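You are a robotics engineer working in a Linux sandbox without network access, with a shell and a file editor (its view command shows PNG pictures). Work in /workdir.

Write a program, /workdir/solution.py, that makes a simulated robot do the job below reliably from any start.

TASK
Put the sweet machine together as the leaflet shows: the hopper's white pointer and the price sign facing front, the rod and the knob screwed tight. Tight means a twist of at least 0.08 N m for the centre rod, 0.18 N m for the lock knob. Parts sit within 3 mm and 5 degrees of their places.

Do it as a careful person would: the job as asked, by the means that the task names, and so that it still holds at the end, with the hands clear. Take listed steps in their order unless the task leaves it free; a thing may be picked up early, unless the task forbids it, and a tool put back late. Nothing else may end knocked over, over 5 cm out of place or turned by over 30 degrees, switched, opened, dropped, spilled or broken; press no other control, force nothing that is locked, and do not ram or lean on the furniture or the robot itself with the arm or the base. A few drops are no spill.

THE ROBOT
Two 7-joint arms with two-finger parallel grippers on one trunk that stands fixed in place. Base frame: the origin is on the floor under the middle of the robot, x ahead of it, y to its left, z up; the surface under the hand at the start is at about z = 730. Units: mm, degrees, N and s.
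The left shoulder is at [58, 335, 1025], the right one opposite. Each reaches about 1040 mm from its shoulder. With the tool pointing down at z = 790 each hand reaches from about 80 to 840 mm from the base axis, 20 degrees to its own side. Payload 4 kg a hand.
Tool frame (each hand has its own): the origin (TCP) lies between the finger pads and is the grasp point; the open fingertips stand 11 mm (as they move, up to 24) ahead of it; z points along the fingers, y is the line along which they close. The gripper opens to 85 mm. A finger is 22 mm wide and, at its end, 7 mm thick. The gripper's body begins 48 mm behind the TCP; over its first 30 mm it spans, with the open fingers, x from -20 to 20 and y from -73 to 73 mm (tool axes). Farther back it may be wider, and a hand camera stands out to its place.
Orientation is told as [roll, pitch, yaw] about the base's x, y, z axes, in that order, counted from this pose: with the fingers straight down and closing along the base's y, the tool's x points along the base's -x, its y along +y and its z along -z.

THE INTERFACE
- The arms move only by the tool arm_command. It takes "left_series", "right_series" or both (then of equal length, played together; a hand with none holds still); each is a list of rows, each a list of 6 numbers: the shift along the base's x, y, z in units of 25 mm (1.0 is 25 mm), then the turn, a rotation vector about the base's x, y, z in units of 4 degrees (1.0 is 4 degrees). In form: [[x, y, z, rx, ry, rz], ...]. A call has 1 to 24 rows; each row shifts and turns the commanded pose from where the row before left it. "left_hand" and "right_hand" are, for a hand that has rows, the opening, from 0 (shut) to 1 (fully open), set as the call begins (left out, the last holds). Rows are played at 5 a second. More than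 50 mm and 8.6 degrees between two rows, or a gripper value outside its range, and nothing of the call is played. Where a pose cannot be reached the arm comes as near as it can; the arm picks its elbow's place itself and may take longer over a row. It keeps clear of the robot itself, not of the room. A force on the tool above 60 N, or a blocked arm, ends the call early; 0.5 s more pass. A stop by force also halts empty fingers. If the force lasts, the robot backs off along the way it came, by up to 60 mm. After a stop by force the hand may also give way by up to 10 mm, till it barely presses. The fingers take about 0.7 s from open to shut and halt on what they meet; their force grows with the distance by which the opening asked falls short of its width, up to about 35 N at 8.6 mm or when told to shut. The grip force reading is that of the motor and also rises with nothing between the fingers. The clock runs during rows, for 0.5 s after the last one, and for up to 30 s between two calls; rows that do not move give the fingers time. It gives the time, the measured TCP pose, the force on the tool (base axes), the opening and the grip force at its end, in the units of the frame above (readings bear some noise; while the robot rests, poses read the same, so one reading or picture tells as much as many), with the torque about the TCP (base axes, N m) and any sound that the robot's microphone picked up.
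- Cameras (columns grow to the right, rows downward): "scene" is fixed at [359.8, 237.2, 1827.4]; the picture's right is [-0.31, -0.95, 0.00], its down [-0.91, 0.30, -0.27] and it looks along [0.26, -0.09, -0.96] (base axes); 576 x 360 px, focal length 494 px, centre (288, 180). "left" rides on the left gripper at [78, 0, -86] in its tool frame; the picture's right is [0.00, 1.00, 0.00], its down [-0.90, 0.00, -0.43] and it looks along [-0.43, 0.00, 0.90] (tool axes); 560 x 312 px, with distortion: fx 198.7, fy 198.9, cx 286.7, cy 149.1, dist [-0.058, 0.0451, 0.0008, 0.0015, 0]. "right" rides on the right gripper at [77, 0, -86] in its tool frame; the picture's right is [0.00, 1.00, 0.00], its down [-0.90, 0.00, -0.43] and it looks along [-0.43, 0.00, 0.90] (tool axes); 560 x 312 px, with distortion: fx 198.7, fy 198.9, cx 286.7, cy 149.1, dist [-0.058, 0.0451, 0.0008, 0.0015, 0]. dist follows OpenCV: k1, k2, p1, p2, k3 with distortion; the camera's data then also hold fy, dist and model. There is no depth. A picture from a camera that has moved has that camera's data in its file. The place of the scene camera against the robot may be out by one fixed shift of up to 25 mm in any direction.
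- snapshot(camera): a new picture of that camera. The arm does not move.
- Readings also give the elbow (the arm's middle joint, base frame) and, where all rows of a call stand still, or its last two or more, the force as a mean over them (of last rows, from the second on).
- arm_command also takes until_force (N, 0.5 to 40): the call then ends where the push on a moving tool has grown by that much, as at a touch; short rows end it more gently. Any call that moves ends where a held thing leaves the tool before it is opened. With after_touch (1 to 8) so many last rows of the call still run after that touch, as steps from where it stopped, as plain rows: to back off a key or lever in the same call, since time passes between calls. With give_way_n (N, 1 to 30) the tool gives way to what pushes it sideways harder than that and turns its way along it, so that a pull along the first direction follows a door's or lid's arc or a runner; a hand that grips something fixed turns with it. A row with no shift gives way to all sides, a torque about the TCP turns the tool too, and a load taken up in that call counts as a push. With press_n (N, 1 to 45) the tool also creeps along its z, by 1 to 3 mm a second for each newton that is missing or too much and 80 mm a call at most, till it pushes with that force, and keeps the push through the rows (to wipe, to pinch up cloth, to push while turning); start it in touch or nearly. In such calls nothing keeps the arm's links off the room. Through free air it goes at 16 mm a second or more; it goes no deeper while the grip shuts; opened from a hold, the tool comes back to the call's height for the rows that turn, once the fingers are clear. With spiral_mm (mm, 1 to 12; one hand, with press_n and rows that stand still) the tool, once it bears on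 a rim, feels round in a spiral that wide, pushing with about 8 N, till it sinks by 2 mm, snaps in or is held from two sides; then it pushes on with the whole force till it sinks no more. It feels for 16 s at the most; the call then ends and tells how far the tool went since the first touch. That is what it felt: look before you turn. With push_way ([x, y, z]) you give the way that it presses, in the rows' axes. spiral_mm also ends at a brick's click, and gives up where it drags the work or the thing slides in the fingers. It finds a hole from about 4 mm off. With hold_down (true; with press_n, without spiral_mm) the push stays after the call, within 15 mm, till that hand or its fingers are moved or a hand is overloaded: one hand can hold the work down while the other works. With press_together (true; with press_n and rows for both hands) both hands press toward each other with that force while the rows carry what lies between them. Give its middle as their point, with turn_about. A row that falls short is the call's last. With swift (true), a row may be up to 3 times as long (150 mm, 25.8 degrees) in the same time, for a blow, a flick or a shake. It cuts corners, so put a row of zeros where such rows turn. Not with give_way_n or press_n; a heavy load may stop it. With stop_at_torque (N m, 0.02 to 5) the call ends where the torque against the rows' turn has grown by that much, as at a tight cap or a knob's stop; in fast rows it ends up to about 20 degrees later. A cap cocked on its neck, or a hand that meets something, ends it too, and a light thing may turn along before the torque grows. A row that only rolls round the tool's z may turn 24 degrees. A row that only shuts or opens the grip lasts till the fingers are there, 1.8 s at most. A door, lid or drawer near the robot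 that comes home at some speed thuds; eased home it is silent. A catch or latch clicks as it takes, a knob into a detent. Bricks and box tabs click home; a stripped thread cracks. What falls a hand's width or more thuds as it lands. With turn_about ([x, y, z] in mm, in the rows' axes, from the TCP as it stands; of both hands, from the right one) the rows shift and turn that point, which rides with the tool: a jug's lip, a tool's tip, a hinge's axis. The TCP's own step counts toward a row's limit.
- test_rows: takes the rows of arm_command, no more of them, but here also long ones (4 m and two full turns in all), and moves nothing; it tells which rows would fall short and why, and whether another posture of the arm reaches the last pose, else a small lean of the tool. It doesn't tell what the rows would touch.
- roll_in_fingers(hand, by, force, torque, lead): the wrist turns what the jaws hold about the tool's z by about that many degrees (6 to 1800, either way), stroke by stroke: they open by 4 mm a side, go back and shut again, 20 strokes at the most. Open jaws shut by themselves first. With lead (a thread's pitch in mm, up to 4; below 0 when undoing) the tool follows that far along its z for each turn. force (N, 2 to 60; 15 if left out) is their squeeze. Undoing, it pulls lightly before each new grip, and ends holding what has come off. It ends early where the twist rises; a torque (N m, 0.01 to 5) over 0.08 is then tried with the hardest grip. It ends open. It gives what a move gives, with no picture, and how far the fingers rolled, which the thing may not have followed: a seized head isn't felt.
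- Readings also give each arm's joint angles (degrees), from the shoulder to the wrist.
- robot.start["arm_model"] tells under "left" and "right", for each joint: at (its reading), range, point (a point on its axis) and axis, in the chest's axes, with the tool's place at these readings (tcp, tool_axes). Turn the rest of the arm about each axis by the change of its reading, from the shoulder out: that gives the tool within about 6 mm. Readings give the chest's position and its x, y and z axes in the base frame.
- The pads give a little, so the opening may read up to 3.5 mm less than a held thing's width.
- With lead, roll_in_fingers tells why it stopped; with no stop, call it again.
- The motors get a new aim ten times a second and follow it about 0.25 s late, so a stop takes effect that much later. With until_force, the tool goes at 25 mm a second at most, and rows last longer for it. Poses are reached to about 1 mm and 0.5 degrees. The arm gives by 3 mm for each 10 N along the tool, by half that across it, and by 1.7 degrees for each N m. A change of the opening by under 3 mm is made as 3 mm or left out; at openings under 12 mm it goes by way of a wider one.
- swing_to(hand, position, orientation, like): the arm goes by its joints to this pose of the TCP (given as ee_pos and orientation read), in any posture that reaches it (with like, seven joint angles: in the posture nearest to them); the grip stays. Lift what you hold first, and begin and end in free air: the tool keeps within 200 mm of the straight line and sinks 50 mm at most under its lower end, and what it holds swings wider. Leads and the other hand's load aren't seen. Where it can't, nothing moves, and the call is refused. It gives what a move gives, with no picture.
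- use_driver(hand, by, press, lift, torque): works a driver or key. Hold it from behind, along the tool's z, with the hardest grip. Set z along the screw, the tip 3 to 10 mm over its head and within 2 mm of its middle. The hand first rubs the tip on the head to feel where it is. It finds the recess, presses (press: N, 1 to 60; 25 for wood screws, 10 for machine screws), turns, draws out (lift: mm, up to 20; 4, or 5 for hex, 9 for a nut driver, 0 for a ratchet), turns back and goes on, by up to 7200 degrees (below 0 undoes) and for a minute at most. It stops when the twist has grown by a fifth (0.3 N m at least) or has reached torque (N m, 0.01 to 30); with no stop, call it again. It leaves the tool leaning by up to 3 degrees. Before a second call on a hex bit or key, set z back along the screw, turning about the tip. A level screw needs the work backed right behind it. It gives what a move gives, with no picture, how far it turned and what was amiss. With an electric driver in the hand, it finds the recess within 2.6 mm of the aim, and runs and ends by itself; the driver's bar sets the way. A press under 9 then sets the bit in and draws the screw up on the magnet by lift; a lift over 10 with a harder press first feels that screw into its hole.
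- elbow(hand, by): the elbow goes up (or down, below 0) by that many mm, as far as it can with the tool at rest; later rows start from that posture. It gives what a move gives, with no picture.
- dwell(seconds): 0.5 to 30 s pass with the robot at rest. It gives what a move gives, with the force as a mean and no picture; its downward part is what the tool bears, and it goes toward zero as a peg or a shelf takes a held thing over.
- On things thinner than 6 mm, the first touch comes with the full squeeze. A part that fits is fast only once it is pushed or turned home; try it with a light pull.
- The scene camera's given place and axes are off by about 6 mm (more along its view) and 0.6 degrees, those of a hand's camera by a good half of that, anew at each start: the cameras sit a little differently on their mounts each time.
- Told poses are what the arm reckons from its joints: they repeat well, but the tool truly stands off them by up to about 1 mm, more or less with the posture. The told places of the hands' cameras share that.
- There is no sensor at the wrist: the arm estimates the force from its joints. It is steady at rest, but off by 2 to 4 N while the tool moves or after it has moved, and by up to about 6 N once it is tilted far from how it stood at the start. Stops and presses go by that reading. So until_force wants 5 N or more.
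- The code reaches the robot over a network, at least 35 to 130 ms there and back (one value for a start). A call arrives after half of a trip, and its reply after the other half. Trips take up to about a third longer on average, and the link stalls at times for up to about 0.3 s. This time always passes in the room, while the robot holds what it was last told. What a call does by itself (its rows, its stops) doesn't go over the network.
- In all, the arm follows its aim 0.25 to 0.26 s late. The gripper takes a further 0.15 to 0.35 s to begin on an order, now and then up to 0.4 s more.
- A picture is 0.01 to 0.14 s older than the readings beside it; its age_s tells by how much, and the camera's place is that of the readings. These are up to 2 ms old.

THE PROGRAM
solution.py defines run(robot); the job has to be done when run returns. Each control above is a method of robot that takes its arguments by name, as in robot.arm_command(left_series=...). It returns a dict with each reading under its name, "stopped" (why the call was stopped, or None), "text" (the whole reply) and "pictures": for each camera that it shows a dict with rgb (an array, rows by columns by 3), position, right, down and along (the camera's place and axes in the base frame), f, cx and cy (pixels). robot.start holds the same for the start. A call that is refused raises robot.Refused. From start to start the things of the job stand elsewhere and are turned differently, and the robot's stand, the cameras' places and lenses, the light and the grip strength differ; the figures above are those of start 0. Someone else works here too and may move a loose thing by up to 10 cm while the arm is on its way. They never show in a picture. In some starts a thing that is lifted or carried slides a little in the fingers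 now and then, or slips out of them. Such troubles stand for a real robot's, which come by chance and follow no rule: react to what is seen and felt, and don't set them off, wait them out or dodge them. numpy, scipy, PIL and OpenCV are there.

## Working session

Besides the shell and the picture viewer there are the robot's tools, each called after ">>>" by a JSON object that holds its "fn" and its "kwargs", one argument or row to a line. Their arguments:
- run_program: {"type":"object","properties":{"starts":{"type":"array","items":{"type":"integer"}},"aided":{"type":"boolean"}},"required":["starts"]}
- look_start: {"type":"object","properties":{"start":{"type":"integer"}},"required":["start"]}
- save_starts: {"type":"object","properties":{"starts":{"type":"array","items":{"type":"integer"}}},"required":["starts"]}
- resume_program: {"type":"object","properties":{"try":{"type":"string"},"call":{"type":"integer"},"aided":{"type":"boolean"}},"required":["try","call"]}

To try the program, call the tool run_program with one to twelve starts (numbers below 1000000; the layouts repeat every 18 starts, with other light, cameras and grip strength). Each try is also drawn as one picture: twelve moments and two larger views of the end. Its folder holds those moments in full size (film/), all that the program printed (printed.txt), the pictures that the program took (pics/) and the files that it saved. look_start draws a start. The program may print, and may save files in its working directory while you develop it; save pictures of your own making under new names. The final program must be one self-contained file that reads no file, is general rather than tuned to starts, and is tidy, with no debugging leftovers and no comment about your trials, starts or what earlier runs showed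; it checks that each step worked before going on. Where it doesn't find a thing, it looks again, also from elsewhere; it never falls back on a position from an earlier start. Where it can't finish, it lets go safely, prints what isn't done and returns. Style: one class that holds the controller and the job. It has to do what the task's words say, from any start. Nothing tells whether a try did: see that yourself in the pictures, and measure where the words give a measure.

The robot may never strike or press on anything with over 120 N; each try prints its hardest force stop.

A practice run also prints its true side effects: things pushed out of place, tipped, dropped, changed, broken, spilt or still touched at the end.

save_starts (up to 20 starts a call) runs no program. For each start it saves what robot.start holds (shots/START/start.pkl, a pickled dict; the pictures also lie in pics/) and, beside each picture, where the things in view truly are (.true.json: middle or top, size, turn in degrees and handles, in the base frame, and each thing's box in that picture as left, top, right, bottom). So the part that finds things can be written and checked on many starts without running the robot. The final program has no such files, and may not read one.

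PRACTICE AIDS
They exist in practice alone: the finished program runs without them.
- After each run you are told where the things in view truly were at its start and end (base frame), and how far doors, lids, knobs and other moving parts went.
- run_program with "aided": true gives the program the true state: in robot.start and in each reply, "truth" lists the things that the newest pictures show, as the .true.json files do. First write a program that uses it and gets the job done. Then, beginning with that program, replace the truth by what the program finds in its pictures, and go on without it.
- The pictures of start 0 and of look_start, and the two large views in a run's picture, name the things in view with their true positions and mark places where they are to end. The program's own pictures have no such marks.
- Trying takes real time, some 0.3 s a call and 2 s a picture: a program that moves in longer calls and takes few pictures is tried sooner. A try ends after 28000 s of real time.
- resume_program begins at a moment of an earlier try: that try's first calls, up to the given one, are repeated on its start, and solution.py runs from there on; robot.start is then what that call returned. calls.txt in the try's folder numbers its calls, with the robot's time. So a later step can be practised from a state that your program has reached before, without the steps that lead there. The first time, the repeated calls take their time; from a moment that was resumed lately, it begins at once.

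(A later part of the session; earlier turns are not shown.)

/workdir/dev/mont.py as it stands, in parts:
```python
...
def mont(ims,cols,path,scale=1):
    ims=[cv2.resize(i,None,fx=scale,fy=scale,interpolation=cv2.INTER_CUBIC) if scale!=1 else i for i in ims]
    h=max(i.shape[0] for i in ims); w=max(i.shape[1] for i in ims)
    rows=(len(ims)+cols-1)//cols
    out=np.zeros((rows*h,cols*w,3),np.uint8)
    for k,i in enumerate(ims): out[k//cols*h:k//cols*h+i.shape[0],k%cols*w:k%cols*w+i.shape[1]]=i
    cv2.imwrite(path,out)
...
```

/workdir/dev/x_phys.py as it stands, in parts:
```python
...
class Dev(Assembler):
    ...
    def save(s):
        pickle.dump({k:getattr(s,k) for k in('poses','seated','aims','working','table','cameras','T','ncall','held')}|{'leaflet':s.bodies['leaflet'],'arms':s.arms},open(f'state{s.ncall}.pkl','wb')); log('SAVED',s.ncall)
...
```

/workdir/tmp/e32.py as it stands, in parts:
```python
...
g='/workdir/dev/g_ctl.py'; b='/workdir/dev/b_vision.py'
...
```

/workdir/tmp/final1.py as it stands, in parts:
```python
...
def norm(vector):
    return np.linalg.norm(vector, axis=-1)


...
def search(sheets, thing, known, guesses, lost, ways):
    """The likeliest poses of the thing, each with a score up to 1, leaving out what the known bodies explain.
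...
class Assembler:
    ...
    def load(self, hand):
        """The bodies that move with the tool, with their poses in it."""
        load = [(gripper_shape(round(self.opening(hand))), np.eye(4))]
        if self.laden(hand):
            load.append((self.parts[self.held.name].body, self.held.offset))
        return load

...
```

```bash
cd /workdir && cat > tmp/cb.py <<'E'
import json,glob,os,numpy as np
from PIL import Image, ImageDraw
def proj(c,P):
    d=P-np.array(c['position']); z=d@np.array(c['along']); x=d@np.array(c['right'])/z; y=d@np.array(c['down'])/z
    k=c.get('dist',[0]*5); r=x*x+y*y; f=1+k[0]*r+k[1]*r*r
    return np.stack([c['cx']+c['f']*x*f,c['cy']+c.get('fy',c['f'])*y*f],-1),z
starts=[('036',100),('036',102),('036',105),('037',106),('037',107),('037',109),('037',111),('037',110)]
S=300
im=Image.new('RGB',(S*6,S*4))
for n,(run,s) in enumerate(starts):
    b=[t for t in json.load(open(f'shots/{s%18}/pics/000_scene.true.json'))['things'] if 'base' in t['name']][0]
    a=np.radians(b['yaw']); R=np.array([[np.cos(a),-np.sin(a),0],[np.sin(a),np.cos(a),0],[0,0,1]])
    o=np.array([b['centre'][0],b['centre'][1],0])
    mid=o+R@np.array([-29.5,40,800])
    top=o+np.array([[-62,66.5,823],[3,66.5,823]])@R.T
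    fs=sorted(glob.glob(f'runs/{run}_start{s}/pics/*t.png'),key=lambda f:int(os.path.basename(f).split('_')[0]))
    good=[]
    for f in fs:
        k=int(os.path.basename(f).split('_')[0])
        c=json.load(open(f[:-4]+'.json')); p,z=proj(c,mid)
        if 130<k<300 and 60<z<260 and 100<p[0]<460 and 50<p[1]<230:
            good.append((np.linalg.norm((np.array(c['position'])-mid)[:2]-R[:2,:2]@[0,-50]),f,c,p))
    good.sort(key=lambda g:g[0])
    for j,(d,f,c,p) in enumerate(good[:3]):
        h=60
        crop=Image.open(f).convert('RGB').crop((int(p[0])-h,int(p[1])-h,int(p[0])+h,int(p[1])+h)).resize((S,S),Image.BICUBIC)
        crop=crop.point(lambda v:int(255*(v/255)**0.6))
        D=ImageDraw.Draw(crop); q,_=proj(c,top); q=(q-np.array([int(p[0])-h,int(p[1])-h]))*S/2/h
        for u in q: D.ellipse([u[0]-3,u[1]-3,u[0]+3,u[1]+3],outline=(0,255,0))
        D.text((3,3),f'{s} '+os.path.basename(f),fill=(255,255,0))
        im.paste(crop,((n%2*3+j)*S,n//2*S))
im.save('tmp/mont.png')
E
python3 tmp/cb.py
```

```text
(no output)
```

View /workdir/tmp/mont.png

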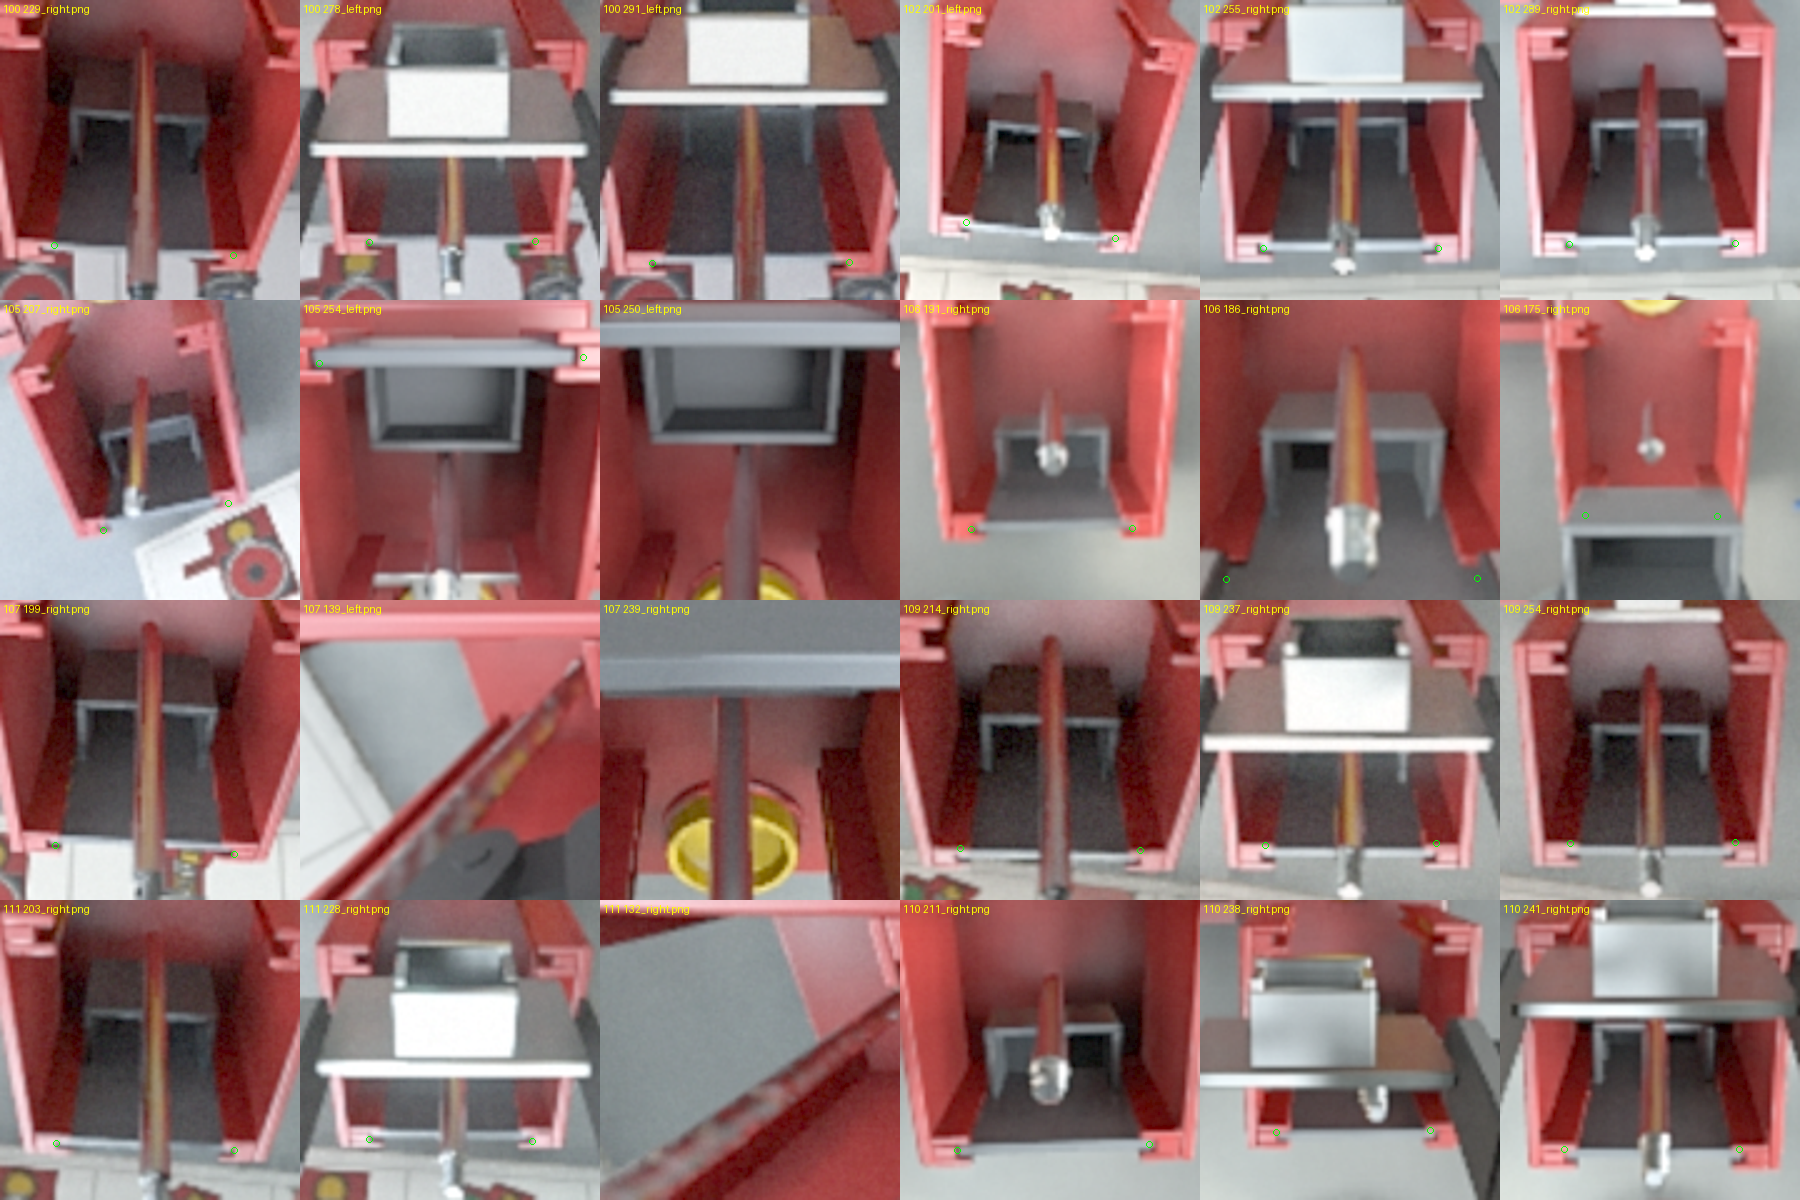

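```bash
cd /workdir && awk '{$1="";$2="";print}' runs/037_start107/calls.txt | sort | uniq -c; ls runs/035_start58; cat tmp/w.py | head -30; cat dev/x_dev.py | head -70
```

```text
    667   s arm_command
    278   s dwell
      8   s elbow
    134   s snapshot
calls.txt
film
film.png
log.txt
pics
printed.txt
shots00.pkl
shots01.pkl
shots02.pkl
solution.py
"""whole pictures: w.py RUN ids"""
import sys; sys.path.insert(0,'dev'); import tools; tools.full(); from tools import *
S=shots(sys.argv[1]); ims=[label(np.ascontiguousarray(S[i]['rgb'][:,:,::-1]),str(i)) for i in eval(sys.argv[2])]
while len(ims)%2: ims.append(ims[0]*0)
cv2.imwrite('tmp/o.png',np.vstack([np.hstack(ims[k:k+2]) for k in range(0,len(ims),2)]))


import pickle, os, time, inspect, traceback
LOG=open('log.txt','w',buffering=1)
def log(*a): print(*a,file=LOG)
def r1(a): return np.round(a,1).tolist()
TN={'sweet machine base':'base','parts block':'block'}
class Dev(Assembler):
    def __init__(s, robot):
        s.ncall=0; s.T={}; s.npic=0; s.pecks={}
        Assembler.__init__(s,robot)
        s.take_truth(robot.start)
    def take_truth(s,r):
        for t in r.get('truth') or []: s.T[TN.get(t['name'],t['name'])]=t
    def call(s,control,**a):
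        r=Assembler.call(s,control,**a); s.ncall+=1
        if control=='snapshot': s.take_truth(r)
        h=a.get('hand') or a.get('camera') or ('left' if 'left_series' in a else 'right')
        extra={k:v for k,v in r.items() if not k.startswith(('left_','right_','chest')) and k not in('text','pictures','truth','t','stopped','taken') and 'joints allow' not in k}
        opts={k:(round(v,2) if isinstance(v,float) else v) for k,v in a.items() if not k.endswith('series')}
        if control not in('snapshot','dwell'):
            log(f"   #{s.ncall} t={s.state['t']} {h[0]} {control[:5]} n={len(a.get(h+'_series',[]))} {opts or ''} -> {s.state[h+'_ee_pos']} F{s.state[h+'_contact_force']} M{s.state[h+'_moment']} o={s.state[h+'_opening']} q={[int(x) for x in s.state[h+'_joint angles']]} {(r['stopped'] or '')[:70]} {({k:v for k,v in extra.items() if not k.startswith('stop')}) or ''}")
        return r
    def view_in(s,reply,hand):
        v=Assembler.view_in(s,reply,hand)
        fr=[f.function for f in inspect.stack(0)[1:8] if f.function not in('look','<listcomp>','wrapped','run','assemble','mount')]
        pic=dict(reply['pictures'][hand]); pic.update(cam=hand,tag='<'.join(dict.fromkeys(fr))+' '+getattr(s,'cur',''),truth=reply.get('truth'),state={k:v for k,v in s.state.items() if k not in('pictures','text','truth','arm_model')},
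            poses=dict(s.poses),seated=dict(s.seated),held=s.held and dict(vars(s.held),grasp=None),call=s.ncall,cams={h:c.error.copy() for h,c in s.cameras.items()})
        with open(f'shots{s.npic//50:02d}.pkl','ab') as f: pickle.dump(pic,f)
        log('  PIC',s.npic,hand,pic['tag']); s.npic+=1
        return v
    def err(s,n,pose):
        if n not in s.T or pose is None: return ''
        t=s.T[n]; b=s.things[n].body; mid=np.array([30.7,-25.4,75]) if n=='base' else b.middle
        return f"err {r1(apply(pose,mid)-t['centre'])} dyaw {wrap(heading(pose[:2,0])-t['yaw'],max(s.things[n].period,1e-3)):.0f} tilt {np.degrees(np.arccos(np.clip(pose[2,2],-1,1))):.0f}/{t['tilt']}"
    def rel(s,n):
        if n not in s.T or 'base' not in s.T: return ''
        t=s.T[n]; p=s.parts[n]; b=s.T['base']; B=shift(*b['centre'])@turn('z',b['yaw'])@shift(-30.7,25.4,-75)
        return f"TRUE off {r1(apply(inverse(B@p.seat),t['centre'])-p.body.middle)} yaw {wrap(t['yaw']-b['yaw']):.0f} tilt {t['tilt']}"
    def calibrate(s,views):
        log('COARSE',s.err('base',s.poses['base'])); ok=Assembler.calibrate(s,views); log('CAL',ok,s.err('base',s.poses['base']),[r1(c.error) for c in s.cameras.values()]); return ok
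    def candidates(s,name,*a):
        f=Assembler.candidates(s,name,*a)
        log('  CAND',name,[(round(float(sc),2),np.int32(apply(p,s.things[name].body.middle)).tolist(),round(float(np.degrees(np.arccos(np.clip(p[2,2],-1,1)))))) for sc,p in f[:4]]); return f
    def decide(s,name,*a):
        s.cur=name; ok=Assembler.decide(s,name,*a); e=s.err(name,s.poses.get(name)); log('DECIDE',name,ok,e); return ok
    def relocate(s,name,*a):
        s.cur=name
        try: Assembler.relocate(s,name,*a)
        finally: t=s.T.get(name,{}); print('  found',name,*np.int32(t.get('centre',[])),s.err(name,s.poses.get(name)))
    def confirm(s,name,pose,*a):
        log('  CONFIRM< ',name,s.err(name,pose)); p=Assembler.confirm(s,name,pose,*a); log('  CONFIRM',name,s.err(name,p)); return p
    def take(s,name,c):
        s.cur=name; log('PLAN',name,c.hand,'HANDOVER' if s.held else '','w',c.grasp.width,'call',s.ncall); Assembler.take(s,name,c)
        if s.inject: s.inject(name)
    inject=None
    def review_grip(s):
        o=s.held.offset; Assembler.review_grip(s); log('  REVIEW',r1(difference(np.eye(4),s.held.offset@inverse(o))),s.err(s.held.name,s.held_pose()))
    def machine_in(s,*a):
        b,sh=Assembler.machine_in(s,*a); log(f'  MACHINE {sh:.2f}',s.err('base',b)); return b,sh
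    def measure(s,name,pose,views,pivot,*a):
        p,sh=Assembler.measure(s,name,pose,views,pivot,*a)
        log(f'  MEASURE {name} {sh:.2f} step',r1(difference(np.eye(4),inverse(pivot)@p@inverse(pose)@pivot)),s.err(name,p),'| seen off',r1(difference(s.parts[name].seat@shift(*s.parts[name].body.middle),inverse(s.poses['base'])@p@shift(*s.parts[name].body.middle))),s.rel(name)); return p,sh
    def lower(s,hand,goal,*a):
        left=Assembler.lower(s,hand,goal,*a)
        if not s.held: log('  TOUCH',round(left,1)); return left
        n=s.held.name; s.pecks[n]=s.pecks.get(n,0)+1
        log(f'  LOWER {n} left {left:.1f} tried',r1(difference(np.eye(4),inverse(s.poses['base']@s.parts[n].seat)@s.tool(hand)@s.held.offset)),'F',s.state[hand+'_contact_force']); return left
    def check(s,name,*a):
        try: Assembler.check(s,name,*a)
```

```bash
cd /workdir && cat > tmp/tw.py <<'E'
import re,glob,numpy as np
for f in sorted(glob.glob('runs/035_start*/log.txt')):
    cur=None; D={}
    for l in open(f):
        if l.startswith('PLAN'): cur=' '.join(l.split()[1:3])
        if 'stop_at_torque' in l:
            m=re.search(r'M\[([^\]]*)\] o=([\d.]+)',l); D.setdefault(cur,[]).append((float(m.group(1).split(',')[2]),float(m.group(2))))
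    for k,v in D.items():
        v=np.array(v); print(f[5:16],k,len(v),'median free',np.median(v[len(v)//4:len(v)//2,0]),'last',v[-8:,0].tolist(),'open',v[-3:,1].tolist())
E
python3 tmp/tw.py
```

```text
035_start58 centre rod 61 median free 0.0 last [0.31, -0.16, 0.38, 0.13, 0.01, 0.36, 0.19, -0.05] open [14.1, 15.7, 15.4]
035_start58 lock knob 57 median free -0.015 last [0.49, 0.17, 0.49, 0.23, 0.33, 0.55, 0.55, -0.08] open [29.4, 28.8, 29.1]
035_start59 centre rod 42 median free 0.06 last [-0.01, 0.09, -0.05, 0.12, -0.26, -0.26, 0.02, 0.28] open [13.4, 13.4, 15.4]
035_start59 lock knob 63 median free 0.060000000000000005 last [0.25, 0.27, -0.04, 0.25, 0.47, 0.38, 0.44, 0.26] open [29.4, 29.4, 28.8]
035_start60 centre rod 60 median free 0.12 last [0.28, 0.21, 0.47, 0.19, 0.08, 0.36, 0.25, 0.13] open [14.0, 15.6, 14.8]
035_start60 lock knob 65 median free 0.1 last [0.2, 0.45, 0.21, 0.37, 0.41, 0.12, 0.28, 0.6] open [29.6, 30.0, 29.2]
035_start61 centre rod 40 median free -0.1 last [0.04, -0.1, -0.18, -0.07, -0.14, -0.08, -0.04, -0.12] open [13.5, 13.5, 15.1]
035_start61 lock knob 45 median free -0.15 last [0.06, 0.11, 0.27, 0.04, 0.07, 0.21, 0.35, -0.39] open [29.2, 29.2, 29.7]
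035_start62 centre rod 77 median free -0.01 last [-0.17, 0.15, 0.23, 0.3, -0.02, 0.24, 0.11, 0.11] open [14.1, 15.7, 15.2]
035_start62 lock knob 60 median free -0.14 last [-0.05, 0.08, 0.23, 0.0, 0.05, 0.14, 0.03, 0.17] open [29.1, 29.6, 30.1]
035_start63 centre rod 42 median free 0.01 last [0.0, 0.04, -0.02, -0.17, -0.12, 0.06, 0.09, 0.13] open [13.7, 13.7, 15.1]
035_start63 lock knob 63 median free 0.005 last [0.37, 0.19, 0.26, 0.35, 0.1, 0.21, 0.38, 0.05] open [29.9, 29.5, 29.2]
```

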